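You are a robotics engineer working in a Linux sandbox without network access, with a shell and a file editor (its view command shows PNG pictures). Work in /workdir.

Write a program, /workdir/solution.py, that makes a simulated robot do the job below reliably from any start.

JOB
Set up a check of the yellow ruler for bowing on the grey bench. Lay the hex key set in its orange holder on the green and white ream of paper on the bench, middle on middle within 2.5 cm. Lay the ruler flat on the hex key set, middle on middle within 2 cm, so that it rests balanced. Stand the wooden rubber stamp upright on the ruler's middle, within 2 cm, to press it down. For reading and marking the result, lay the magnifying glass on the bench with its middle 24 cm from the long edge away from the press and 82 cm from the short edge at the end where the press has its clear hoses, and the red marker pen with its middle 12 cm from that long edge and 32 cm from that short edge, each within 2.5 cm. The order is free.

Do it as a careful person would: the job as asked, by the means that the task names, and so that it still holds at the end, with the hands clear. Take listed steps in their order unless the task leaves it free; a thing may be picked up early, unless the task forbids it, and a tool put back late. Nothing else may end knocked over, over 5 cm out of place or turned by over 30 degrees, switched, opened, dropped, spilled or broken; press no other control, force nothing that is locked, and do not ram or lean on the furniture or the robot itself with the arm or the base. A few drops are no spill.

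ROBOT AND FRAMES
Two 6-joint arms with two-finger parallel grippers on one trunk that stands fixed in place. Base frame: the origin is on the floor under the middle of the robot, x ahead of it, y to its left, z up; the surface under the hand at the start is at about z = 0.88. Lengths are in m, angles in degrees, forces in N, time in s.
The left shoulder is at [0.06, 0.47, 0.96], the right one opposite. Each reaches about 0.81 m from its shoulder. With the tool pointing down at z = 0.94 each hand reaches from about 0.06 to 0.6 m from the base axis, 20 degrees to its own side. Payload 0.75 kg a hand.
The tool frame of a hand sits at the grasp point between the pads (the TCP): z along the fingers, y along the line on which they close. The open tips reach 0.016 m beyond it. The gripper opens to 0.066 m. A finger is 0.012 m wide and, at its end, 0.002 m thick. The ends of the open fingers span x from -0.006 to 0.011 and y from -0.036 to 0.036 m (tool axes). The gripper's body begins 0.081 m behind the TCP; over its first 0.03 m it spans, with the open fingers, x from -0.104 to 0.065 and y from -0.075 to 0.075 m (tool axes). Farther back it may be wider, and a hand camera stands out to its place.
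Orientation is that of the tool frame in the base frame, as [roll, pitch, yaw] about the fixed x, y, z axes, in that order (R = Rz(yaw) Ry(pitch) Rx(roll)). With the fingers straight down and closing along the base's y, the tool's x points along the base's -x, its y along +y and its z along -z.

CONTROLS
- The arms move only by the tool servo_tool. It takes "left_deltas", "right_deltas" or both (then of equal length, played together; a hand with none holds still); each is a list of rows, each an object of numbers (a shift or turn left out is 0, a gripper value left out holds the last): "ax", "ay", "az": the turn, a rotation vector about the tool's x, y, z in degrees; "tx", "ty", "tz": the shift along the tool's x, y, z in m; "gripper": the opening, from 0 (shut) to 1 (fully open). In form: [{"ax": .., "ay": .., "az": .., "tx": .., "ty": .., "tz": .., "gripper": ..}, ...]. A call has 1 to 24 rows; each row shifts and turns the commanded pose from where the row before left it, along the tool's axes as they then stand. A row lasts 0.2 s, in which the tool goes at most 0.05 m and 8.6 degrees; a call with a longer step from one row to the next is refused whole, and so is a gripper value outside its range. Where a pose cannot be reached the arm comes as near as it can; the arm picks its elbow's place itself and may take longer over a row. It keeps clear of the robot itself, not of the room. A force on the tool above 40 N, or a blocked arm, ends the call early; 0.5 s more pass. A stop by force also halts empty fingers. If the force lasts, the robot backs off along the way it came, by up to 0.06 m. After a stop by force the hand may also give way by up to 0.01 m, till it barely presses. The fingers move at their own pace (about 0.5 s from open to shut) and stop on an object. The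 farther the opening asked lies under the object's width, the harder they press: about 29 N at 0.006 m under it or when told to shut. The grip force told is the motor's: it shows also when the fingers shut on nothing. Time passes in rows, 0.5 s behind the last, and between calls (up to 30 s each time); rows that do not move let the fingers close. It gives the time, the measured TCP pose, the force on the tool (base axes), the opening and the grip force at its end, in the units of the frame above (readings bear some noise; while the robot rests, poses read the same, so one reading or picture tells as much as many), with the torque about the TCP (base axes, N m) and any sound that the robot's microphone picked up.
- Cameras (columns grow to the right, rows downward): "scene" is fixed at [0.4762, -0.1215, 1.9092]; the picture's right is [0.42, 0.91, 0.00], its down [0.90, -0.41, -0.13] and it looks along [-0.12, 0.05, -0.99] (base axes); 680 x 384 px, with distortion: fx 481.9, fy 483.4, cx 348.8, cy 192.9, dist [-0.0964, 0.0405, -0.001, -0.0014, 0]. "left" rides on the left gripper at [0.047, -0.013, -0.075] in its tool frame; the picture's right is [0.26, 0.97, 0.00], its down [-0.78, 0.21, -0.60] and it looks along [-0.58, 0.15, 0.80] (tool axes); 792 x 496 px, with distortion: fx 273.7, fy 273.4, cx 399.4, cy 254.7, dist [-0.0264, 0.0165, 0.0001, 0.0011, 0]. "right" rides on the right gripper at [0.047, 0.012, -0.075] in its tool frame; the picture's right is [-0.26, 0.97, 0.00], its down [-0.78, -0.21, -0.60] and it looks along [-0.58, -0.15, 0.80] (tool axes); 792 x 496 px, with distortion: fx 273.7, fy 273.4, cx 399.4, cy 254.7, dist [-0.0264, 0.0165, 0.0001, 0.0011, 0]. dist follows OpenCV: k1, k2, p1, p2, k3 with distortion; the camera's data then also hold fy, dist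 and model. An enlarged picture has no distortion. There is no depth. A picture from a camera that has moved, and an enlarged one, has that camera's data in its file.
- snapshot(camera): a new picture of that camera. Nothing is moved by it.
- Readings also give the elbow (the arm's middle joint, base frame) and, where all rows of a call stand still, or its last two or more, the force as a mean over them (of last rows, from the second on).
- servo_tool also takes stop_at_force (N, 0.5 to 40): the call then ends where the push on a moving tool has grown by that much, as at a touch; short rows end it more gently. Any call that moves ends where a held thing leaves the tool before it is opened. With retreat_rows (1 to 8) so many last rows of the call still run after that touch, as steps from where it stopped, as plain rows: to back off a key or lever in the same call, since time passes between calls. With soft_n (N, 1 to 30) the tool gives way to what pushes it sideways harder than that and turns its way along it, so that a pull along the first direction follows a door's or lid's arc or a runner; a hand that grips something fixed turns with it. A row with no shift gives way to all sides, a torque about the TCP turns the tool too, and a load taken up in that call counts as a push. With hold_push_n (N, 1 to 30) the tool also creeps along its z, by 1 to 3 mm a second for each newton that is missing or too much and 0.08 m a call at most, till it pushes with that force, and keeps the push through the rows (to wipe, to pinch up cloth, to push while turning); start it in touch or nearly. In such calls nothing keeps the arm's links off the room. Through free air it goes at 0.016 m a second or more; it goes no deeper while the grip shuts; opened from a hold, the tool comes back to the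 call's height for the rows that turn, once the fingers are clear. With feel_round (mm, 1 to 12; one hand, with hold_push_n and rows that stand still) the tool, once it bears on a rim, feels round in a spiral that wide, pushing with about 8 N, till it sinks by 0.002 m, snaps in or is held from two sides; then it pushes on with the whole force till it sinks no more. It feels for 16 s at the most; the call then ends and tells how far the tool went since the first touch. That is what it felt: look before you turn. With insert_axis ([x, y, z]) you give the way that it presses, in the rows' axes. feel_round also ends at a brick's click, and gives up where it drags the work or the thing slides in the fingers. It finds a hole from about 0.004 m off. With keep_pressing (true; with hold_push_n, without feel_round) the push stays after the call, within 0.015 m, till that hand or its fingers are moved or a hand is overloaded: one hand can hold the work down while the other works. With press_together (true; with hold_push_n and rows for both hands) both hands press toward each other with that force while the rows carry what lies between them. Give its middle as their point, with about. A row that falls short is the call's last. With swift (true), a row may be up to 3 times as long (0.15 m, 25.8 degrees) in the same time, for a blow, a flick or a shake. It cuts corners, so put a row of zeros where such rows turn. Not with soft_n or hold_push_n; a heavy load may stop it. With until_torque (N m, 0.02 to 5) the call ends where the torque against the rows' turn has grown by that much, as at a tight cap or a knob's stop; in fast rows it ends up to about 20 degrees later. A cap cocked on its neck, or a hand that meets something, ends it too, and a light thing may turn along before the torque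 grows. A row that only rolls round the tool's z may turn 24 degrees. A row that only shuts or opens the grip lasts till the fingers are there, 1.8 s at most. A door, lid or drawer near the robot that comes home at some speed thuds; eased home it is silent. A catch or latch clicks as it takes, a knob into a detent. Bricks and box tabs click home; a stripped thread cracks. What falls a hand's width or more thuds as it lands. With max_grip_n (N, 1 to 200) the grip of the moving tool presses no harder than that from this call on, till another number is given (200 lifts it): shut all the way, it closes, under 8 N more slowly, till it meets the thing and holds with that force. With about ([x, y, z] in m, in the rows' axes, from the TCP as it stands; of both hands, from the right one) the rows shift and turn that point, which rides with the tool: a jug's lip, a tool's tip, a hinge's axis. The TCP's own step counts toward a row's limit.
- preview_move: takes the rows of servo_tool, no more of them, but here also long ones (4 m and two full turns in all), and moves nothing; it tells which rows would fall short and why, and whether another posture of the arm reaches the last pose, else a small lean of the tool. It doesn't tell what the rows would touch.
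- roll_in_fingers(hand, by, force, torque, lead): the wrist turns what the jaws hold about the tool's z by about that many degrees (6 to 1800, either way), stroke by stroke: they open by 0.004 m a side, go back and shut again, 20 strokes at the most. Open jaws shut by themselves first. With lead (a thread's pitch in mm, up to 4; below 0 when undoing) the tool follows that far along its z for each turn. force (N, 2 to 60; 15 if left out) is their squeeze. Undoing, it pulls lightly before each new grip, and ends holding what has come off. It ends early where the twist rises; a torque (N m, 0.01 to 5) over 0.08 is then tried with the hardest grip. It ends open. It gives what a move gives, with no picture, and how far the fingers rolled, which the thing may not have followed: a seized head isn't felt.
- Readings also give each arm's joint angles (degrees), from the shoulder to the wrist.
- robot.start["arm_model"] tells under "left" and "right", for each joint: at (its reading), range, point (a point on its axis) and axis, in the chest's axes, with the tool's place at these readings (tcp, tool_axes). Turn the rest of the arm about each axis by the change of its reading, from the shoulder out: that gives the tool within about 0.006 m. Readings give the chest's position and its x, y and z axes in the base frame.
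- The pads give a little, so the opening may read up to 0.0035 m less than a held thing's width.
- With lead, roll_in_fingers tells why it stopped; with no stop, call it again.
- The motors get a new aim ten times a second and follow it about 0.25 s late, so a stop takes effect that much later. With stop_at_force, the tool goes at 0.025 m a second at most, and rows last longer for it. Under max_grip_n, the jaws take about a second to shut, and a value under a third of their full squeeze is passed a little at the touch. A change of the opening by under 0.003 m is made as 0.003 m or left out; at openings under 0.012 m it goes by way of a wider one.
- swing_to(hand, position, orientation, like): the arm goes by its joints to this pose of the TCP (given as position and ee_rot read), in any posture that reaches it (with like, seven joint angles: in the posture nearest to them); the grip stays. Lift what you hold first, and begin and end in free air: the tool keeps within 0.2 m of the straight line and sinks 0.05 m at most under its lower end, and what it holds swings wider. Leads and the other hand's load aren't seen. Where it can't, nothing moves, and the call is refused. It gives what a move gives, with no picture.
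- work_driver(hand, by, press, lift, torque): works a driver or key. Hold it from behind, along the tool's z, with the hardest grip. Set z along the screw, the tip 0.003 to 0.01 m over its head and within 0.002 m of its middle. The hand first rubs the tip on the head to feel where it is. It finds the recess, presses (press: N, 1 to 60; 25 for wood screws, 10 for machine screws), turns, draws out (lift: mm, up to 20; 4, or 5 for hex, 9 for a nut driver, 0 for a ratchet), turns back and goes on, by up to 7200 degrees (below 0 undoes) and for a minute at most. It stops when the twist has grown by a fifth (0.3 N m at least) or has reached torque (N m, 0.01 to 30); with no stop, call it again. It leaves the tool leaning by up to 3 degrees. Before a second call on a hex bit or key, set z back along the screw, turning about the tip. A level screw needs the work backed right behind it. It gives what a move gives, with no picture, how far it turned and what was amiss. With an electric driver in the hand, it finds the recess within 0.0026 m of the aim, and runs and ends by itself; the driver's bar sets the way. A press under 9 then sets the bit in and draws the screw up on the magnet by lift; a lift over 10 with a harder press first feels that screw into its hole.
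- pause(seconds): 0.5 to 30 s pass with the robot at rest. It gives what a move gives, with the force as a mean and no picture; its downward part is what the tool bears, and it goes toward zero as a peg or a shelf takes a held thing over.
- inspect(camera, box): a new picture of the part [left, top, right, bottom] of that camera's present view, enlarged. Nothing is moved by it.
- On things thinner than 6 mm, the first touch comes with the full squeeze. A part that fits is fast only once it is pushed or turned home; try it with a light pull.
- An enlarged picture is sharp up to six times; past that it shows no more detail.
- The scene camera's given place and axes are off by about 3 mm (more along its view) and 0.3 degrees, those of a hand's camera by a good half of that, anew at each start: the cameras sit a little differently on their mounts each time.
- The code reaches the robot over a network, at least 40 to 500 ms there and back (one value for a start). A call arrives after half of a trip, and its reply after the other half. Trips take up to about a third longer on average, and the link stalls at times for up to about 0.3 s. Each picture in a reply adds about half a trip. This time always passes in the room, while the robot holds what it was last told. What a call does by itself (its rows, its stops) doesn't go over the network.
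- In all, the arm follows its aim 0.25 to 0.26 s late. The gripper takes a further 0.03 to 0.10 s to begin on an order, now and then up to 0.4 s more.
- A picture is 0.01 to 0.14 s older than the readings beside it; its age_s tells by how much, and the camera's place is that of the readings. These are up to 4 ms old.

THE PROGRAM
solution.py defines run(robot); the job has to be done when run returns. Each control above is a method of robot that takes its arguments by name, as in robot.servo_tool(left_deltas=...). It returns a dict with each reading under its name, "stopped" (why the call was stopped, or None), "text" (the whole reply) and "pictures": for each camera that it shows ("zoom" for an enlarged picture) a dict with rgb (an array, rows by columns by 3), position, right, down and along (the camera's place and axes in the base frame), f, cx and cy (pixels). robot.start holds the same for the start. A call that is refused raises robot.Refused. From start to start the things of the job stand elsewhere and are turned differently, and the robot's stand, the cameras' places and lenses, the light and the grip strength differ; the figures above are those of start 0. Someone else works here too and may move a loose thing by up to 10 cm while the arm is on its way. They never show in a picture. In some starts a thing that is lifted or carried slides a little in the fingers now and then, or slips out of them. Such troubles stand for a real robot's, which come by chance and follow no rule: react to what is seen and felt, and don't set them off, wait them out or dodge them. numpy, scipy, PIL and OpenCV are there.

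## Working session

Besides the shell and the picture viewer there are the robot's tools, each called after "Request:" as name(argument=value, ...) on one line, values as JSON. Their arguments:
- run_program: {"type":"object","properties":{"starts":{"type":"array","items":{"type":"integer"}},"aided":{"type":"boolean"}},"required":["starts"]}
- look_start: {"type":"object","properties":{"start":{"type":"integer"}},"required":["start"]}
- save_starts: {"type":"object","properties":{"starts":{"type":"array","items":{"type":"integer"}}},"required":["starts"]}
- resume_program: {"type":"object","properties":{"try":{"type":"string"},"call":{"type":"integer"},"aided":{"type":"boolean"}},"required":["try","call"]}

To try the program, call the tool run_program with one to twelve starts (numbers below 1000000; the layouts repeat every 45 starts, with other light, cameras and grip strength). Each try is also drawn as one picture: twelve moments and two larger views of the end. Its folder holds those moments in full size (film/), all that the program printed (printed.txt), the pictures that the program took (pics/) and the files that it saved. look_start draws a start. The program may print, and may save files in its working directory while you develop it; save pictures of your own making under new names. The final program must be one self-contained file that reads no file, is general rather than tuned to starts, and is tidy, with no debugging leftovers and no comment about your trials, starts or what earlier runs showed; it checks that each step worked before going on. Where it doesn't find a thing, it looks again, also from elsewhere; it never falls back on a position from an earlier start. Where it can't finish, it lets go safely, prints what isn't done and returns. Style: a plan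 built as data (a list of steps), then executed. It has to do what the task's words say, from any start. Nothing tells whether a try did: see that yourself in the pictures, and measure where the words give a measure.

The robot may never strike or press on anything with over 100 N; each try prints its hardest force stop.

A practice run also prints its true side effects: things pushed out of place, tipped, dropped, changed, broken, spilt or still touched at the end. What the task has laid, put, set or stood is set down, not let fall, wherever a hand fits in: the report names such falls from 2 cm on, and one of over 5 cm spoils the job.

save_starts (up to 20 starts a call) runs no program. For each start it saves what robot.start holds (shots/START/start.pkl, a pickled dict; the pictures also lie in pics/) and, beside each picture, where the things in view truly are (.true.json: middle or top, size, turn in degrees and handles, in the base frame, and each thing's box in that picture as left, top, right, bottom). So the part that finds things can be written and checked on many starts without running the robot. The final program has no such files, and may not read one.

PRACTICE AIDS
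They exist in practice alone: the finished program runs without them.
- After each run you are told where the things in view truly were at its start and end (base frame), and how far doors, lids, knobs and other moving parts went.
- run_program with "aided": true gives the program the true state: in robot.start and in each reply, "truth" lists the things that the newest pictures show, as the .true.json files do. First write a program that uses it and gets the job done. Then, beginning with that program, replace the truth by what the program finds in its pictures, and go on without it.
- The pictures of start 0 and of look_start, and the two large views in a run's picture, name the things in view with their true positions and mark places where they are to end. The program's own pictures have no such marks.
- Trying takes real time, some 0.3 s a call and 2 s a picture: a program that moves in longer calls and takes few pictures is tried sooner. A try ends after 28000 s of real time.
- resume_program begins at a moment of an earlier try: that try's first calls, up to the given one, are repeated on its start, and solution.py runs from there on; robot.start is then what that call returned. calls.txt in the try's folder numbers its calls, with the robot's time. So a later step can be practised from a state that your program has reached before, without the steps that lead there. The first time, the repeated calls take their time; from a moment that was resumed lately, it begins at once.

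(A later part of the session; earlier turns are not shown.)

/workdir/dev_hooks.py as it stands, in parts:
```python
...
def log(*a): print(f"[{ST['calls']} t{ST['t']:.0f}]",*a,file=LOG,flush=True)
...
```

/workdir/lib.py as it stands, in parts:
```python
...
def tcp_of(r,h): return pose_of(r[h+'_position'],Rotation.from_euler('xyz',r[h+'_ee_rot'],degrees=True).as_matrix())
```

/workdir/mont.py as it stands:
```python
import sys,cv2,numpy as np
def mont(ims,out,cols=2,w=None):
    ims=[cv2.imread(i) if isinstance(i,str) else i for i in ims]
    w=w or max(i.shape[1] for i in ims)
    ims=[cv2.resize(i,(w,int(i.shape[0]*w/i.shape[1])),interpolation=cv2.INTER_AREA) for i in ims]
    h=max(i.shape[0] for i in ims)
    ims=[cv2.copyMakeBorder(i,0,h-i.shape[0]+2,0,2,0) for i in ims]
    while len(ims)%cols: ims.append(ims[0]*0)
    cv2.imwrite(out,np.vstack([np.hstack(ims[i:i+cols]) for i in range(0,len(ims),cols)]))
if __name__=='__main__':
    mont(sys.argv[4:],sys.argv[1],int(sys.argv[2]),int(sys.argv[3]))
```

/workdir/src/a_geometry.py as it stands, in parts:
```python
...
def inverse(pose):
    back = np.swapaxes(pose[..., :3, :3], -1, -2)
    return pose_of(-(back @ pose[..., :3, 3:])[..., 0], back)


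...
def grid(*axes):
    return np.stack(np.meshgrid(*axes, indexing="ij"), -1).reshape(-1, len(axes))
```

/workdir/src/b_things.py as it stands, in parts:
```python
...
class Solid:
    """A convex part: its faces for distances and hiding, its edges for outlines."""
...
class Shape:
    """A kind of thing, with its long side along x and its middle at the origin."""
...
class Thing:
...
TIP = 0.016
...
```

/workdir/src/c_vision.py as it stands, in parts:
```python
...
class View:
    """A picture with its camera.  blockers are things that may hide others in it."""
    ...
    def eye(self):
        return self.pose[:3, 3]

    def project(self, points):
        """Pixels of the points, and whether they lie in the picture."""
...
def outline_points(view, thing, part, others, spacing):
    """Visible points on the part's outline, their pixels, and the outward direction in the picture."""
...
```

Request:
run_program(starts=[2], aided=true)

```text
start 2: the program ran to its end; ended at 444 s after 399 calls; force stops 0; side effects: magnifier is still touched; picture: runs/012_start2/film.png
truly, at the start (base frame, m): hex key set middle [0.441, 0.22, 0.894], turned -180.0 degrees; ream of paper middle [0.505, -0.04, 0.906], turned 171.0 degrees; ruler middle [0.366, -0.258, 0.881], turned -180.0 degrees; rubber stamp middle [0.532, -0.205, 0.919], turned -180.0 degrees; magnifying glass middle [0.367, -0.45, 0.889], turned -180.0 degrees; layout bench top [0.62, -0.33, 0.88], turned -180.0 degrees; marker pen middle [0.447, 0.316, 0.889], turned -180.0 degrees
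truly, at the end (base frame, m): hex key set middle [0.504, -0.039, 0.946], turned 130.0 degrees; ream of paper middle [0.505, -0.04, 0.906], turned 171.0 degrees; ruler middle [0.505, -0.039, 0.962], turned -139.0 degrees; rubber stamp middle [0.508, -0.037, 1.002], turned -151.0 degrees; magnifying glass middle [0.445, -0.416, 0.981], turned -140.0 degrees; layout bench top [0.62, -0.33, 0.88], turned -180.0 degrees; marker pen middle [0.389, 0.154, 0.89], turned 140.0 degrees; finished work tray middle [0.665, -0.495, 0.895], turned -90.0 degrees; gold flower proof card middle [0.665, -0.495, 0.884], its own corners [[0.56, -0.347, 0.884], [0.56, -0.644, 0.884], [0.77, -0.644, 0.884], [0.77, -0.347, 0.884]], 100% lying open; silver foil roll middle [0.87, -0.42, 0.942], turned -100.0 degrees
truly, parts that move: air blast knob turns from -120 (shut) to 120 (open) degrees: 0 at the start, 0 to 0 on the way, 0 at the end
Trouble: the left camera doesn't show the things where they were.
Trouble: the right camera doesn't show the things where they were.
Trouble: the right camera doesn't show the things where they were.
Trouble: the right camera doesn't show the things where they were.
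Trouble: the right camera doesn't show the things where they were.
Trouble: the right camera doesn't show the things where they were.
Trouble: the right camera doesn't show the things where they were.
Trouble: the right camera doesn't show the things where they were.
Trouble: the right camera doesn't show the things where they were.
Trouble: the right camera doesn't show the things where they were.
Trouble: the right camera doesn't show the things where they were.
Trouble: the right camera doesn't show the things where they were.
Trouble: the right camera doesn't show the things where they were.
Trouble: the right camera doesn't show the things where they were.
Trouble: the right camera doesn't show the things where they were.
Trouble: the right camera doesn't show the things where they were.
Trouble: the right camera doesn't show the things where they were.
Trouble: the right camera doesn't show the things where they were.
Trouble: the right camera doesn't show the things where they were.
Trouble: the right camera doesn't show the things where they were.
Not done: magnifying glass.
```

```bash
cd /workdir && ls runs/012_start2 | head -8; f=$(find runs/012_start2 -name dev.txt); head -135 $f | cut -c1-210
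```

```text
calls.txt
dev.txt
film
film.png
pics
printed.txt
solution.py
v001_scene.jpg
[12 t4] survey v1  rea:0.502,-0.034,0.880,-9[-2.8  6.3  0.2] hex:0.439,0.228,0.881,-0[-1.7  7.8  0. ] rul:0.363,-0.250,0.880,-0[-3.   7.5  0.5] rub:0.529,-0.198,0.880,-1[-2.9  6.5  0. ] mag:0.365,-0.442,0.880,-
[12 t4]    miss {'hex': 269, 'mar': 175, 'mag': 172}
[12 t4] MOVE hex key set left cost 0.9 lean 38 s -2 to [502.2 -33.7 946.5] yaw -50
[12 t4] >>> The left hand moves the hex key set.
[13 t15]   travelled left off [-0.4  0.2  0.9 -0.1 -0.2  0. ] q [-48.  20.  55.  -4. 114. -24.]
[14 t15]   look v2 reach 60 share 0.99 moved [-12.2   0.5  -0.2  -2.7  -1.6   0.3] sd [0.9 1.2 0.9 0.2 0.1 0.1] grey [159. 166. 164.]
[14 t15]     shares {'rea': 1.0, 'hex': 0.93, 'mar': 0.88} target moved [0.5 0.1 0.8]
[15 t17]     grip 58.0 -> 58.0 f 0.1 moved [ 0.7  0.6  0.5 -0.   0.   0.2]
[16 t22]   travelled left off [ 1.2  0.4 10.5  0.2  0.2  0. ] q [-43.   8. 110.  40.  44. -68.]
[17 t22]   look v3 reach 60 share 0.47 moved [-3.7  4.9  0.7  0.2  0.3 -0.2] sd [2.5 0.8 1.2 0.4 0.5 0.4] grey [223. 249. 248.]
[17 t22]     shares {'hex': 1.0, 'mar': 0.32} target moved [ 0.3 -0.  -0. ]
[18 t23]       line [ 2.9 -5.1  0. ] off [ 0.2 -0.5  0.6 -0.2 -0.1 -0.1]
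[18 t23]     settled in 1 [ 0.2 -0.5  0.6 -0.2 -0.1 -0.1] trim [0. 0. 0. 0. 0. 0.]
[19 t23]   look v4 reach 24 share 0.75 moved [-0.4  0.5 -0.2 -0.2  0.1 -0.2] sd [1.5 0.5 0.7 0.3 0.1 0.2] grey [198. 208. 207.]
[19 t23]     shares {'hex': 1.0, 'mar': 0.29} target moved [-0.5 -0.  -0.2]
[20 t25]       line [-0.2  0.4  0. ] off [ 0.4 -0.6  0.2 -0.4 -0.  -0.1]
[20 t25]     settled in 1 [ 0.4 -0.6  0.2 -0.4 -0.  -0.1] trim [0. 0. 0. 0. 0. 0.]
[21 t26]       line [ -0.4   0.6 -20.2] off [-1.   1.   0.1  0.1 -0.   0. ]
[22 t27]       line [  1.   -1.  -21.1] off [-1.2  1.5 -0.7  0.  -0.1  0.1]
[23 t28]       line [ 1.2 -1.5 -2.3] off [-0.5  0.9 -0.8  0.  -0.1  0.2]
[23 t28]     settled in 1 [-0.5  0.9 -0.8  0.  -0.1  0.2] trim [0. 0. 0. 0. 0. 0.]
[24 t30]     grip 0.0 -> 35.6 f 19.9 moved [ 0.9 -1.1  0.2 -0.1 -0.  -0.2]
[26 t36]   travelled left off [-2.1  1.8 17.3 -0.   0.1  0.4] q [-48.  46.  40.  -0.  60.   2.]
[27 t36]   look v5 reach 42 share 1.00 moved [-1.4  3.5 -4.1  0.5 -0.5 -0.1] sd [1.3 1.1 0.9 0.2 0.2 0.3] grey [161. 168. 166.]
[27 t36]     shares {'rea': 1.0, 'rul': 1.0} target moved [-0.9  0.2 -0. ]
[27 t36]     load v6 share 0.9530421207837637 change in tool axes [-2.4  2.6 -0.6  0.  -0.  -0.1] width 35.6
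[28 t38]       line [-0.6 -5.9  0. ] off [-1.8  1.9  2.2 -0.1 -0.3  0.2]
[32 t42]     settled in 5 [ 0.4  0.2  3.1  0.   0.2 -0. ] trim [ 1.1  5.7 -5.9 -2.2  6.5  2.8]
[33 t44]       line [ -0.4  -0.2 -24.2] off [ 0.2  0.2  2.4  0.2  0.1 -0.3]
[34 t44]   look v7 reach 20 share 1.00 moved [-0.5  0.4 -0.2 -0.  -0.   0. ] sd [1.3 1.  0.7 0.2 0.2 0.3] grey [143. 150. 148.]
[34 t44]     shares {'rea': 1.0} target moved [ 1.  -0.2 -0.1]
[34 t44]     load v8 share 0.9285714285714286 change in tool axes [-0.2  0.2  0.1  0.   0.1 -0.1] width 35.6
[35 t45]       line [ 1.  -0.8  0. ] off [-0.2 -0.3 -0.7  0.1  0.1 -0.2]
[35 t45]     settled in 1 [-0.2 -0.3 -0.7  0.1  0.1 -0.2] trim [ 1.1  5.7 -5.9 -2.2  6.5  2.8]
[36 t46]       line [ 0.2  0.3 -7.6] off [-0.8  0.6 -2.9  0.2  0.3 -0.2]
[37 t47]       line [ 0.8 -0.6  2.9] off [-0.2 -0.2  3.5  0.   0.2 -0.2]
[41 t52]     settled in 5 [-0.1  0.2 -5.6  0.3  0.3 -0. ] trim [ 1.3  4.3  6.1 -2.5 -2.6  2.4]
[43 t54]     touch z [ 0.4 -0.3 -0.2] xy [-0.2 -0. ]
[45 t57]     grip 58.0 -> 57.6 f 0.1 moved [-0.  -0.2  0.2  0.  -0.  -0. ]
[46 t58]       line [ 0.  0. 26.] off [ -0.3  -0.  -10.    0.1   0.3  -0.1]
[48 t68]   travelled left off [-0.8 -0.6  0.1  0.  -0.1  0. ] q [-76. -27. 104.   1. 106.  -5.]
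[56 t69] survey v9  rea:0.502,-0.034,0.880,-9[-2.9  6.3  0.2] rul:0.363,-0.250,0.880,-0[-3.   7.5  0.5] rub:0.529,-0.199,0.880,-1[-2.8  6.5  0. ] mag:0.365,-0.442,0.880,-0[-2.1  8.2  0. ] mar:0.445,0.322,0.880,
[56 t69]    miss {'hex': 2, 'mar': 175, 'rul': 259, 'mag': 172}
[56 t69] MOVE marker pen left cost 0.0 lean 0 s 2 to [386.6 157.5 889. ] yaw -40
[56 t69] >>> The left hand moves the marker pen.
[57 t78]     grip 40.0 -> 39.6 f 0.0 moved [-1.3  0.5 -0.7 -0.3  0.1 -0.1]
[59 t84]   travelled left off [-3.5 -0.8  3.4  0.  -0.   0.2] q [-21.  17.  93.   1.  74. -20.]
[60 t84]   look v10 reach 33 share 0.36 moved [-0.7  1.8  0.3  0.  -0.1  0. ] sd [2.1 1.9 2.3 0.4 0.3 0.3] grey [195. 205. 202.]
[60 t84] >>> Trouble: the left camera doesn't show the things where they were.
[62 t92]   travelled left off [ 0.1 -1.5 -0.6  0.1 -0.   0.1] q [-75. -27. 104.   1. 106.  -5.]
[73 t93] survey v11  rea:0.502,-0.034,0.880,-9[-2.9  6.3  0.2] rul:0.363,-0.250,0.880,-0[-3.   7.5  0.5] rub:0.529,-0.199,0.880,-1[-2.8  6.5  0. ] mag:0.365,-0.442,0.880,-0[-2.1  8.2  0. ] hex:0.502,-0.031,0.93
[73 t93]    miss {'hex': 2, 'mar': 250, 'rul': 259, 'mag': 172}
[73 t93] MOVE marker pen left cost 0.0 lean 0 s 2 to [386.6 157.5 889. ] yaw -40
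[73 t93] >>> The left hand moves the marker pen.
[74 t102]     grip 40.0 -> 39.6 f 0.0 moved [-0.8  0.2 -1.3 -0.1  0.1 -0.1]
[76 t109]   travelled left off [-2.5 -1.   4.5  0.   0.1  0. ] q [-11.   7. 106.   1.  70. -10.]
[77 t109]   look v12 reach 35 share 0.67 moved [ 0.5  3.9  0.8  0.1 -0.  -0.2] sd [1.2 1.1 1.7 0.5 0.3 0.1] grey [165. 171. 170.]
[77 t109]     shares {'mar': 0.58} target moved [-0.   0.1  0.4]
[78 t110]       line [ 2.  -2.8  0. ] off [-1.3  0.3  0.4  0.2  0.1 -0. ]
[79 t111]     settled in 2 [-0.8  0.1  0.5  0.2  0.1 -0. ] trim [ 0.5  1.5 -1.4 -1.2 -1.   0.7]
[80 t111]   look v13 reach 20 share 0.68 moved [-0.1 -0.   0.2  0.   0.   0. ] sd [1.  1.1 1.4 0.5 0.3 0.1] grey [160. 167. 166.]
[80 t111]     shares {'mar': 0.6} target moved [0.1 0.  0. ]
[81 t113]       line [ 1.  -0.1  0. ] off [-0.6  0.2  0.   0.2  0.  -0. ]
[81 t113]     settled in 1 [-0.6  0.2  0.   0.2  0.  -0. ] trim [ 0.5  1.5 -1.4 -1.2 -1.   0.7]
[82 t114]       line [  0.6  -0.2 -14.9] off [-0.1  2.2  1.3 -0.3 -0.1 -0.1]
[83 t115]       line [  0.1  -2.2 -19.3] off [-0.2  2.   0.3 -0.2  0.2 -0.1]
[84 t116]     settled in 2 [-0.2 -0.9 -0.1  0.1 -0.1 -0.1] trim [-2.7  1.8 -1.3  0.8 -2.6 -4. ]
[88 t120]     touch z [5.9 4.8 2.7 2.3 2.3] xy [ 0.6 -0.9]
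[90 t123]     grip 0.0 -> 15.8 f 19.5 moved [ 0.2 -0.   0.1 -0.  -0.1  0. ]
[92 t129]   travelled left off [ 1.2  1.6 55.4 -0.2 -0.  -0. ] q [-43.  23.  76.   0.  84.  -3.]
[93 t129]   look v14 reach 24 share 0.97 moved [-1.4 -0.4 -0.3 -0.2 -0.   0.1] sd [1.5 1.8 1.7 0.2 0.4 0.3] grey [196. 205. 202.]
[93 t129]     shares {'rea': 0.95} target moved 
[93 t129]     load v15 share 0.629798203587297 change in tool axes [ 0.2  2.5  1.6 -0.  -0.   0. ] width 15.8
[94 t130]       line [-1.3 -3.   0. ] off [ 0.8  1.3  3.  -0.1  0.1  0. ]
[97 t134]     settled in 4 [-0.3 -0.9 -0.4  0.   0.1  0.1] trim [-1.4  1.8  1.4 -1.  -3.  -1.3]
[98 t135]       line [  0.3   0.9 -59.2] off [-0.5 -1.1  1.1 -0.1  0.   0.1]
[99 t135]   look v16 reach 27 share 0.68 moved [-0.3  0.  -0.3  0.   0.1  0. ] sd [2.  2.1 1.5 0.3 0.4 0.3] grey [184. 191. 190.]
[99 t135]     shares {'rea': 0.86} target moved 
[99 t135]     load v17 share 0.8864654384787308 change in tool axes [-0.6 -0.1  0.6 -0.  -0.2  0.1] width 15.8
[100 t137]       line [0.4 1.5 0. ] off [-1.4 -0.6 -1.  -0.   0.2  0.1]
[101 t138]     settled in 2 [-0.  -0.6  0.5  0.  -0.1 -0.1] trim [-0.4  1.7  0.1  0.  -2.4 -0.2]
[102 t139]       line [ 0.   0.6 -6.7] off [ 0.1 -0.8  3.  -0.2 -0.2 -0. ]
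[103 t140]       line [-0.1  0.8 -3. ] off [ 0.1 -0.5  2.2 -0.2 -0.2  0.1]
[104 t141]     settled in 2 [ 0.2  0.5  0.1 -0.1 -0.1 -0. ] trim [-0.2  3.6  0.5 -0.  -2.6  0.5]
[109 t146]     touch z [ 6.1  3.2 -0.5 -0.4 -0.4 -0.2] xy [-0.7  0. ]
[111 t149]     grip 37.5 -> 37.4 f 0.1 moved [ 0.2  1.1 -0.   0.2 -0.   0.1]
[112 t151]       line [ 0.  0. 26.] off [ 0.1  0.3 -6.7  0.3  0.2 -0. ]
[114 t157]   travelled left off [-0.5  0.8  0.3  0.  -0.   0.2] q [-75. -28. 105.   1. 106.  -5.]
[122 t158] survey v18  rea:0.502,-0.034,0.880,-9[-2.9  6.3  0.2] rul:0.363,-0.250,0.880,-0[-3.   7.5  0.5] rub:0.529,-0.198,0.880,-1[-2.8  6.5  0. ] mag:0.365,-0.442,0.880,-0[-2.1  8.2  0. ] hex:0.502,-0.031,0.
[122 t158]    miss {'hex': 2, 'mar': 3, 'rul': 259, 'mag': 172}
[122 t158] MOVE ruler right cost 0.5 lean 23 s -14 to [501.7 -31.5 961.5] yaw 40
[122 t158] >>> The right hand moves the ruler.
[123 t165]   travelled right off [-1.2 -0.7  2.3  0.1  0.   0.3] q [ 48.  20.  55.   4. 114.  24.]
[124 t165]   look v19 reach 60 share 0.95 moved [-4.9  7.7 -1.2  1.6 -0.   3. ] sd [0.7 0.7 0.6 0.1 0.1 0.1] grey [170. 177. 175.]
[124 t165]     shares {'rea': 1.0, 'rul': 1.0, 'rub': 0.98, 'mag': 0.67, 'hex': 0.99} target moved [-0.   0.1  0.2]
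[125 t167]     grip 56.0 -> 56.2 f 0.0 moved [ 0.5 -0.1  0.3 -0.  -0.1 -0.3]
[126 t172]   travelled right off [-1.5  0.7 12.7 -0.3  0.1  0.1] q [ 45.  -3. 123. -23.  48.  61.]
[127 t172]   look v20 reach 60 share 0.88 moved [ 0.  -0.5  1.9 -0.5  0.1  0.1] sd [1.4 0.7 1.5 0.3 0.4 0.2] grey [173. 178. 176.]
[127 t172]     shares {'rul': 1.0, 'rub': 0.89, 'mag': 0.35} target moved [-0.  -0.  -0.1]
[128 t173]       line [1.5 0.1 0. ] off [-1.   1.1 -0.3 -0.  -0.2 -0.2]
[129 t174]     settled in 2 [-0.6  0.3 -0.3 -0.1  0.   0.3] trim [-3.2 -0.3 -0.5  3.4 -0.3 -7.2]
[130 t174]   look v21 reach 20 share 0.89 moved [-0.1  0.2  0.1 -0.1  0.  -0. ] sd [1.  0.6 1.2 0.3 0.3 0.1] grey [179. 186. 183.]
[130 t174]     shares {'rul': 1.0, 'rub': 0.92, 'mag': 0.35} target moved [-0. -0. -0.]
[131 t176]       line [ 0.6 -0.4  0. ] off [-0.4  1.   1.   0.  -0.1  0.3]
[132 t177]     settled in 2 [-0.  -0.  -0.3  0.1  0.1 -0.1] trim [-4.4  0.5  0.1  3.1 -0.8 -5.5]
[133 t178]       line [  0.    0.  -23.3] off [-0.1 -0.6 -0.5  0.   0.3 -0.3]
[134 t179]       line [ 0.1  0.6 -2.5] off [ 0.2  0.1 -1.1  0.   0.3 -0.1]
[134 t179]     settled in 1 [ 0.2  0.1 -1.1  0.   0.3 -0.1] trim [-4.4  0.5  0.1  3.1 -0.8 -5.5]
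[138 t183]     touch z [4.9 2.6 1.4 1.3 1.2] xy [0.1 0. ]
[140 t186]     grip 0.0 -> 32.8 f 20.1 moved [-0.3  1.3 -0.   0.2 -0.1 -0. ]
[142 t194]   travelled right off [-2.3  1.1 24.   0.4 -0.4 -0. ] q [45. 38. 44. -3. 76.  8.]
[143 t194]   look v22 reach 31 share 0.92 moved [ 0.9 -3.1  0.5 -0.4 -0.4 -0. ] sd [0.7 1.  0.7 0.2 0.2 0.2] grey [171. 177. 175.]
[143 t194]     shares {'rea': 0.93, 'rub': 0.66, 'hex': 0.96, 'mar': 0.84} target moved [ 0.4 -0.1  0.8]
[143 t194]     load v23 share 0.9857293998195666 change in tool axes [-1.5 -1.2  1.6  0.   0.1  0.2] width 32.8
[144 t195]       line [-0.7  1.7  0. ] off [-1.1  0.4  5.4  0.2 -0.3 -0.1]
[147 t198]     settled in 4 [ 0.5 -0.6  0.1 -0.1 -0.1  0.1] trim [ 0.6  1.2  0.3  1.  -0.3 -1.7]
[148 t200]       line [ -0.5   0.6 -29.9] off [-1.8  0.1 -5.6 -0.2  0.4  0.3]
[149 t200]   look v24 reach 20 share 0.96 moved [-0.3  0.   0.1 -0.  -0.1  0.1] sd [0.5 0.7 0.5 0.2 0.2 0.2] grey [170. 176. 174.]
[149 t200]     shares {'rea': 1.0, 'hex': 1.0} target moved [ 0.1  0.  -0.2]
[149 t200]     load v25 share 1.0 change in tool axes [-1.1 -0.1  0.8 -0.   0.1  0. ] width 32.8
[150 t201]       line [ 0.8 -0.9  0. ] off [-1.9  0.6 -5.6 -0.2  0.4  0.5]
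[154 t206]     settled in 5 [-0.2  0.2  0.6 -0.1 -0.1  0. ] trim [-1.4  7.2 -7.7  1.   4.8 -3.3]
[155 t207]       line [ 0.2 -0.2 -1. ] off [ 0.1  0.6 -1.3 -0.1 -0.1  0. ]
[156 t208]       line [-0.1 -0.6  1.3] off [-0.   1.3  1.8  0.1 -0.1 -0. ]
[157 t209]     settled in 2 [-0.3  0.7  0.4  0.   0.1 -0. ] trim [-2.2  6.3 -3.5  1.1  2.9 -4.2]
[162 t214]     touch z [6.4 1.3 1.8 0.4 0.5 0.2] xy [1.4 0.1]
[164 t216]     grip 56.0 -> 55.8 f 0.1 moved [-0.1  0.   0.1  0.   0.   0. ]
[165 t218]       line [ 0.  0. 11.] off [-0.7 -0.6 -2.3 -0.3  0.1  0.4]
[167 t226]   travelled right off [-2.   0.4 -0.4  0.2  0.1 -0.1] q [ 77. -31. 108.  -0. 104.  10.]
[175 t227] survey v26  rea:0.502,-0.034,0.880,-9[-3.   6.3  0.2] rub:0.529,-0.199,0.880,-1[-2.8  6.5  0. ] mag:0.365,-0.442,0.880,-0[-2.1  8.2  0. ] hex:0.502,-0.031,0.933,-51[-2.2  7.5  0.5] mar:0.386,0.161,0.
[175 t227]    miss {'hex': 2, 'mar': 3, 'rul': 1, 'rub': 168, 'mag': 172}
[175 t227] MOVE rubber stamp right cost 0.5 lean 38 s -2 to [ 502.4  -32.4 1002. ] yaw 30
[175 t227] >>> The right hand moves the rubber stamp.
[176 t230]     grip 52.0 -> 51.8 f 0.0 moved [-0.9  1.3  0.2  0.  -0.   0.4]
[178 t238]   travelled right off [-1.5 -1.   6.7  0.  -0.4  0.2] q [29. 13. 93. -1. 37.  2.]
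```

View /workdir/runs/012_start2/film.png

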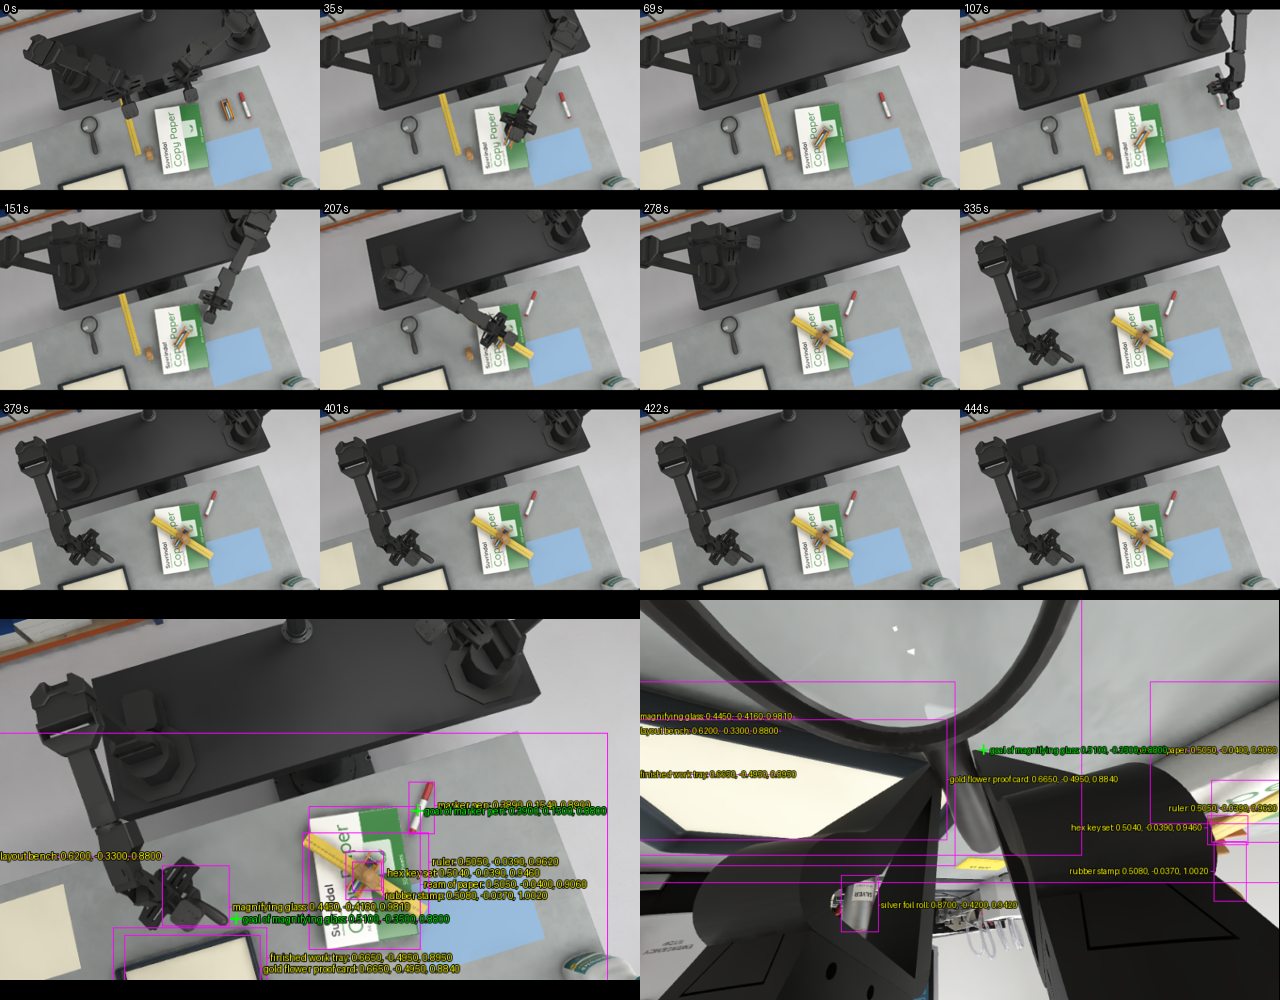

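```bash
cd /workdir/runs/012_start2 && sed -n '136,215p' dev.txt | grep -v '  line' | cut -c1-200; ls v0[3-4]*; python3 ../../mont.py ../../pics/a.png 3 600 v003* v004* v012* v020* v015* v017* v035* v036* v037*
```

```text
[179 t238]   look v27 reach 29 share 0.73 moved [ 1.3  0.  -1.5 -0.2 -0.1  0.3] sd [1.2 0.9 1.2 0.4 0.3 0.4] grey [158. 164. 162.]
[179 t238]     shares {'rea': 1.0, 'rub': 0.64} target moved [2.1 2.7 0.9]
[182 t241]     settled in 3 [-0.4  0.5 -0.2  0.2  0.2  0.2] trim [ 0.4  5.9 -5.6  1.6  5.2 -1.1]
[183 t241]   look v28 reach 20 share 0.84 moved [ 0.1  0.5 -0.4 -0.1 -0.1  0.1] sd [0.9 0.8 0.8 0.3 0.3 0.3] grey [173. 179. 178.]
[183 t241]     shares {'rea': 1.0, 'rub': 0.66} target moved [ 0.  0. -0.]
[184 t243]     settled in 1 [ 0.3  0.5 -0.4 -0.   0.2  0.1] trim [ 0.4  5.9 -5.6  1.6  5.2 -1.1]
[187 t247]     settled in 1 [ 0.4  0.3 -0.8 -0.3  0.3  0.3] trim [ 0.4  5.9 -5.6  1.6  5.2 -1.1]
[188 t248]     grip 0.0 -> 29.9 f 20.2 moved [ 0.3  0.1 -0.1  0.1 -0.2 -0. ]
[189 t253]   travelled right off [ 0.2 -0.4 32.   0.  -0.2 -0. ] q [ 40.  32.  47.  12.  66. -18.]
[190 t253]   look v29 reach 21 share 0.96 moved [-0.4 -0.5  0.   0.1 -0.1 -0.2] sd [0.9 1.  1.  0.2 0.2 0.2] grey [183. 191. 190.]
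[190 t253]     shares {'rea': 1.0, 'hex': 1.0, 'mar': 0.89, 'rul': 0.79} target moved [ 0.2 -0.2  0.2]
[190 t253]     load v30 share 0.7663189431110661 change in tool axes [ 2.5 -1.  -2.6 -0.   1.3 -0.3] width 29.9
[191 t254]     settled in 1 [ 0.   0.1  0.1  0.1 -0.1  0.1] trim [0. 0. 0. 0. 0. 0.]
[193 t256]   look v31 reach 20 share 0.91 moved [-0.1  0.   0.9 -0.1 -0.  -0. ] sd [0.7 0.8 0.8 0.2 0.1 0.2] grey [188. 196. 194.]
[193 t256]     shares {'rea': 0.93, 'hex': 0.95, 'mar': 0.72, 'rul': 0.88} target moved [-0.   0.1 -0. ]
[193 t256]     load v32 share 0.7953034797995444 change in tool axes [ 0.2  0.1 -0.1 -0.   0.1 -0.1] width 29.9
[195 t259]     settled in 2 [-0.5  1.  -0.2 -0.1  0.1 -0. ] trim [-1.4 -1.2 -2.2  1.1  1.5 -2. ]
[197 t261]     settled in 1 [ 1.1  0.2  0.2 -0.  -0.2 -0. ] trim [-1.4 -1.2 -2.2  1.1  1.5 -2. ]
[201 t265]     touch z [6.2 6.4 2.8 2.  1.8] xy [1.5 0.7]
[203 t267]     grip 52.0 -> 51.8 f 0.0 moved [-0.1 -0.   0.8  0.   0.   0. ]
[206 t277]   travelled right off [ 2.2 -0.3 -0.6  0.2 -0.1  0. ] q [ 76. -31. 108.  -1. 104.   8.]
[214 t278] survey v33  rea:0.502,-0.034,0.880,-9[-2.9  6.3  0.2] mag:0.365,-0.442,0.880,-0[-2.1  8.2  0. ] hex:0.502,-0.031,0.933,-51[-2.2  7.6  0.5] mar:0.386,0.161,0.880,-40[-3.   6.7 -1. ] rul:0.50
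[214 t278]    miss {'hex': 2, 'mar': 3, 'rul': 1, 'rub': 4, 'mag': 172}
[214 t278] MOVE magnifying glass right cost 1.2 lean 23 s 8 to [ 499.9 -342.6  889. ] yaw 40
[214 t278] >>> The right hand moves the magnifying glass.
[215 t282]     grip 40.0 -> 40.0 f 0.2 moved [-0.9  1.3  0.7  0.3 -0.   0.3]
[217 t288]   travelled right off [ 0.2 -0.3  7.3 -0.2  0.4 -0.1] q [  6. -16. 134.  -5.  40.  12.]
[218 t288]   look v34 reach 39 share 0.85 moved [-3.6  1.3 -1.2 -0.   0.1 -0.1] sd [1.3 1.  1.6 0.4 0.4 0.3] grey [170. 178. 174.]
[218 t288]     shares {'mag': 0.77} target moved [0.1 0.  0. ]
[223 t294]     settled in 5 [-0.1 -0.   0.8  0.1 -0.4  0.1] trim [ 2.2 -0.1  0.  -1.2 -1.5  4.1]
[224 t294]   look v35 reach 20 share 0.91 moved [ 0.   0.   0.3 -0.   0.1 -0. ] sd [1.  1.  1.4 0.4 0.4 0.3] grey [165. 172. 170.]
[224 t294]     shares {'mag': 0.85} target moved [-0. -0.  0.]
[225 t296]     settled in 1 [-0.3  0.1 -0.3 -0.1 -0.3  0. ] trim [ 2.2 -0.1  0.  -1.2 -1.5  4.1]
[227 t298]     settled in 1 [-0.3  0.  -0.7 -0.1 -0.1 -0. ] trim [ 2.2 -0.1  0.  -1.2 -1.5  4.1]
[232 t303]     touch z [ 5.3  3.1  1.2  0.3 -0.6 -0.7] xy [0.8 0.2]
[234 t306]     grip 0.0 -> 16.6 f 20.2 moved [ 0.2  3.4  0.2  0.4 -0.   0.2]
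[235 t310]   travelled right off [-2.  -0.4 43.   0.1 -0.2 -0.2] q [ 11.  10.  99.  13.  52. -32.]
[236 t310]   look v36 reach 29 share 0.00 moved [ 0. -0.  0.  0. -0.  0.] sd [3.1 3.  2.8 0.5 0.5 0.5] grey [178. 185. 178.]
[236 t310] >>> Trouble: the right camera doesn't show the things where they were.
[237 t313]   travelled right off [-0.5  0.2 -1.2  0.1  0.1  0. ] q [  2.  -3. 108.  16.  58. -42.]
[243 t313] survey v37  rea:0.502,-0.034,0.880,-9[-3.   6.3  0.2] hex:0.502,-0.031,0.933,-51[-2.2  7.6  0.5] mar:0.386,0.161,0.880,-40[-3.   6.7 -1. ] rul:0.502,-0.032,0.960,40[-2.6  6.6 -0.5] rub:0.50
[243 t313]    miss {'hex': 2, 'mar': 3, 'rul': 1, 'rub': 4}
[243 t313] MOVE magnifying glass right cost 1.1 lean 23 s 8 to [ 499.9 -342.6  889. ] yaw 40
[243 t313] >>> The right hand moves the magnifying glass.
[244 t317]   travelled right off [-3.2 -1.5 36.6  0.1  0.2 -0. ] q [ 11.  11. 100.  14.  51. -33.]
[245 t317]   look v38 reach 30 share 0.00 moved [ 0.  0.  0. -0. -0.  0.] sd [3.1 3.  2.8 0.5 0.5 0.5] grey [178. 185. 179.]
[245 t317] >>> Trouble: the right camera doesn't show the things where they were.
[246 t320]   travelled right off [-1.8 -0.  -2.6 -0.1  0.1 -0.3] q [  2.  -2. 109.  16.  57. -42.]
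[252 t320] survey v39  rea:0.502,-0.034,0.880,-9[-2.9  6.3  0.2] hex:0.502,-0.031,0.933,-51[-2.2  7.6  0.5] mar:0.386,0.161,0.880,-40[-3.   6.7 -1. ] rul:0.502,-0.032,0.960,40[-2.6  6.6 -0.5] rub:0.50
[252 t320]    miss {'hex': 2, 'mar': 3, 'rul': 1, 'rub': 5}
[252 t320] MOVE magnifying glass right cost 1.1 lean 23 s 8 to [ 499.9 -342.6  889. ] yaw 40
[252 t320] >>> The right hand moves the magnifying glass.
[253 t325]   travelled right off [-0.8  0.6 39.6 -0.1  0.3 -0.3] q [ 11.  11.  99.  13.  52. -32.]
[254 t325]   look v40 reach 30 share 0.00 moved [-0. -0. -0. -0. -0. -0.] sd [3.1 3.  2.8 0.5 0.5 0.5] grey [175. 181. 174.]
[254 t325] >>> Trouble: the right camera doesn't show the things where they were.
[255 t328]   travelled right off [-0.7  0.4 -3.2  0.1 -0.   0.1] q [  2.  -2. 109.  16.  57. -42.]
[261 t328] survey v41  rea:0.502,-0.034,0.880,-9[-3.   6.3  0.2] hex:0.502,-0.031,0.933,-51[-2.2  7.6  0.5] mar:0.386,0.161,0.880,-40[-3.   6.7 -1. ] rul:0.502,-0.032,0.960,40[-2.6  6.6 -0.5] rub:0.50
[261 t328]    miss {'hex': 2, 'mar': 3, 'rul': 1, 'rub': 5}
[261 t328] MOVE magnifying glass right cost 1.1 lean 23 s 8 to [ 499.9 -342.6  889. ] yaw 40
[261 t328] >>> The right hand moves the magnifying glass.
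[262 t332]   travelled right off [-1.  -0.4 40.5 -0.1  0.2 -0.3] q [ 11.  11.  99.  13.  52. -32.]
[263 t332]   look v42 reach 30 share 0.00 moved [-0.  0.  0.  0. -0. -0.] sd [3.1 3.  2.8 0.5 0.5 0.5] grey [184. 190. 184.]
[263 t332] >>> Trouble: the right camera doesn't show the things where they were.
[264 t335]   travelled right off [-1.2  0.8 -1.9  0.1  0.   0. ] q [  2.  -2. 109.  16.  58. -41.]
[270 t335] survey v43  rea:0.502,-0.034,0.880,-9[-2.9  6.3  0.2] hex:0.502,-0.031,0.933,-51[-2.2  7.6  0.5] mar:0.386,0.161,0.880,-40[-3.   6.7 -1. ] rul:0.502,-0.032,0.960,40[-2.6  6.6 -0.5] rub:0.50
v030_load.jpg
v031_hand.jpg
v032_load.jpg
v033_scene.jpg
v034_hand.jpg
v035_hand.jpg
v036_hand.jpg
v037_scene.jpg
v038_hand.jpg
v039_scene.jpg
v040_hand.jpg
v041_scene.jpg
v042_hand.jpg
v043_scene.jpg
v044_hand.jpg
v045_scene.jpg
v046_hand.jpg
v047_scene.jpg
v048_hand.jpg
v049_scene.jpg
```

View /workdir/pics/a.png

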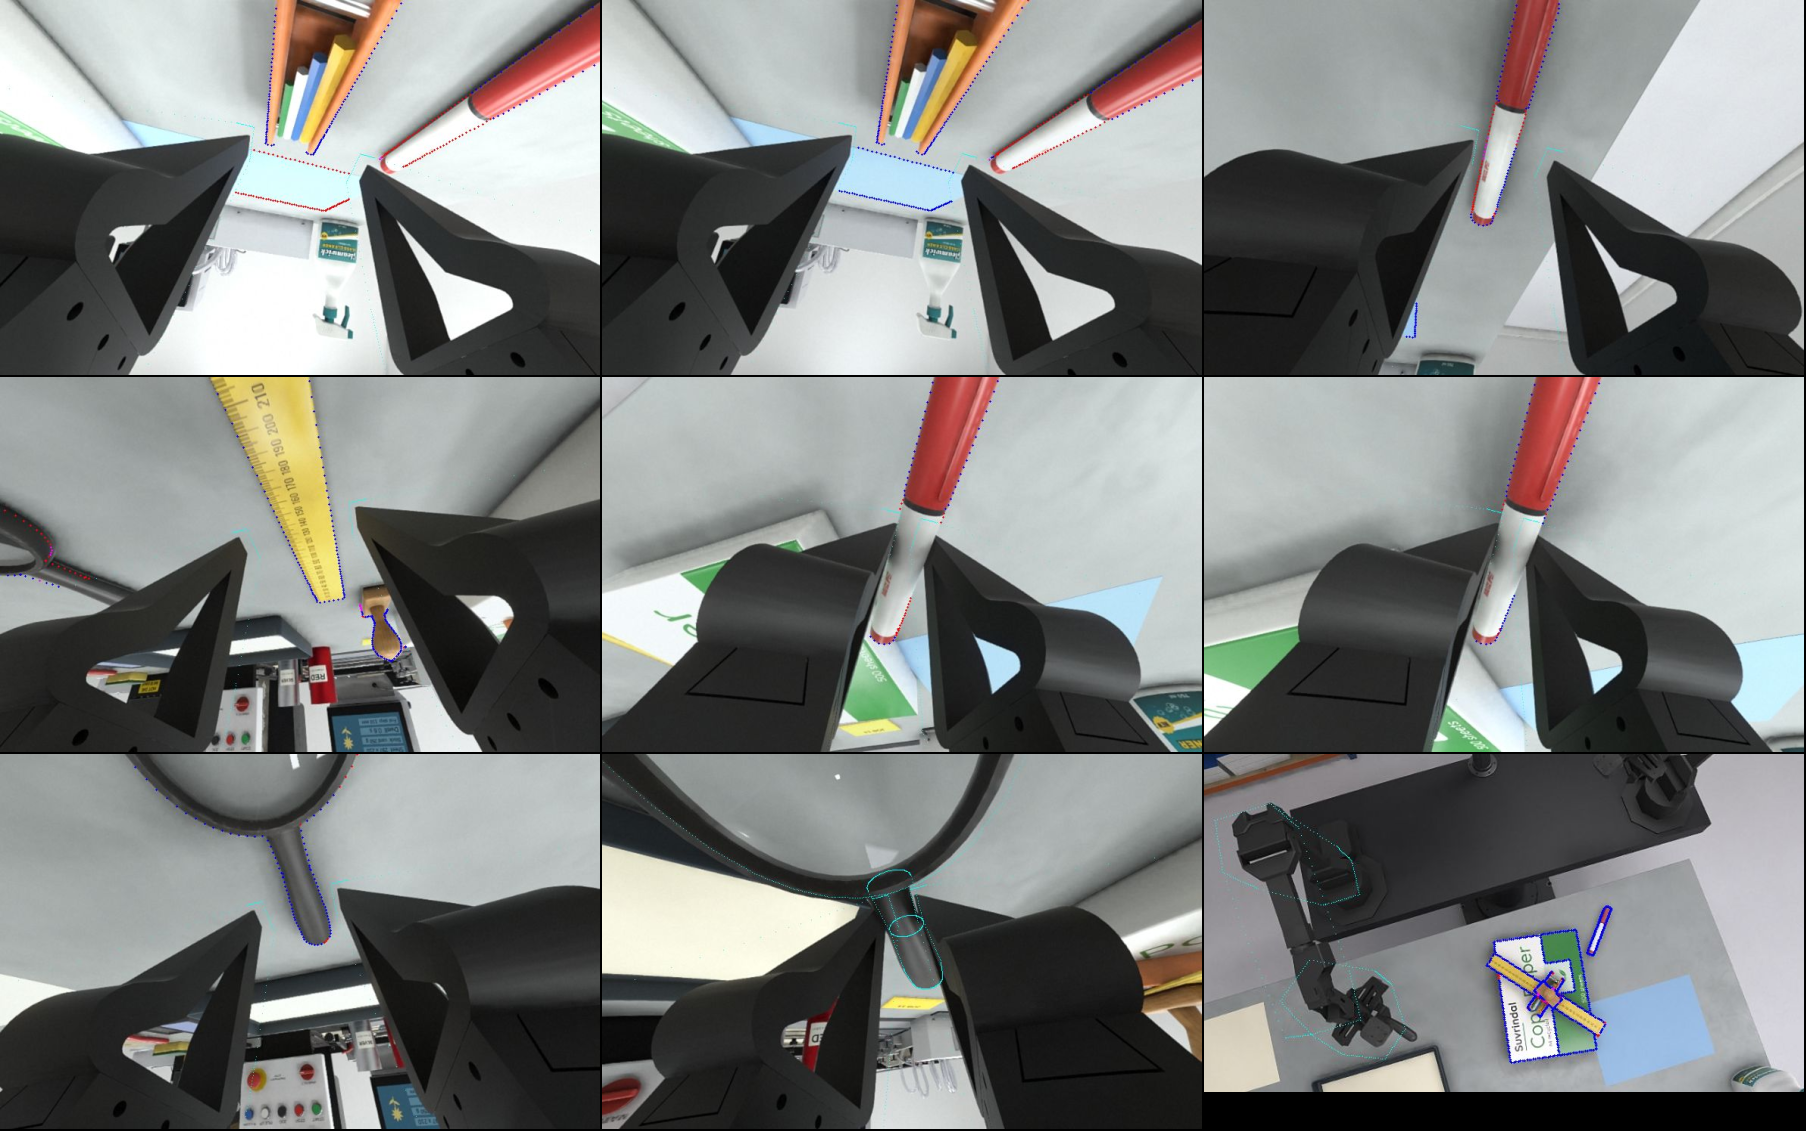

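```bash
cd /workdir && cat > t5.py <<'E'
from lib import *
import pickle
from mont import mont
def tips_shape(opening,P):
    x0,x1,dx0,dx1,th,dth,din,dz,dy=P
    def sec(b): return grid((x0-dx0*b,x1+dx1*b),(din*b+dy,th+dth*b+dy),[TIP+dz-b])+(0,opening/2,0)
    a=np.vstack([sec(0),sec(.025)]); b=np.vstack([sec(.025),sec(.07)])
    return Shape((0.1,0,0),[Solid(c*(1,s,1),t) for c,t in((a,'dark'),(b,None)) for s in(1,-1)])
V=[]
for s in (3,7,14,17,22,23,25,26):
    for r in pickle.load(open(f'runs/011_start{s}/log.pkl','rb'))['hand']:
        v=View(r['pic']); v.pose=inverse(tcp_of(r,r['hand']))@v.pose; v.grey=np.median(v.image[:150].reshape(-1,3),0); v.grey[:]=np.percentile(v.image.mean(2),65); V.append((s,r['hand'],r[r['hand']+'_width'],v))
P0=np.array([-.004,.008,.29,.33,.002,.42,.11,0,0])
if __name__=='__main__':
    ims=[]
    for s,h,w,v in V[:8]:
        t=Thing(tips_shape(w,P0),np.eye(4)); v.blockers=[]
        for p in (t.shape.solids[0],t.shape.solids[1]):
            c=v.project(p.corners.mean(0)[None])[0][0].astype(int); im=cv2.resize(v.image[c[1]-70:c[1]+50,c[0]-60:c[0]+60,::-1].astype('u1'),None,fx=3,fy=3,interpolation=cv2.INTER_CUBIC)
            im=(255*(im/255)**.6).astype('u1')
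            for u in outline_points(v,t,p,[],.001)[1]: cv2.circle(im,tuple(((u-c+(60,70)+.5)*3-.5).astype(int)),1,(0,0,255),-1)
            ims.append(im)
    mont(ims,'pics/a.png',4,300)
E
python3 t5.py
```

```text
(no output)
```

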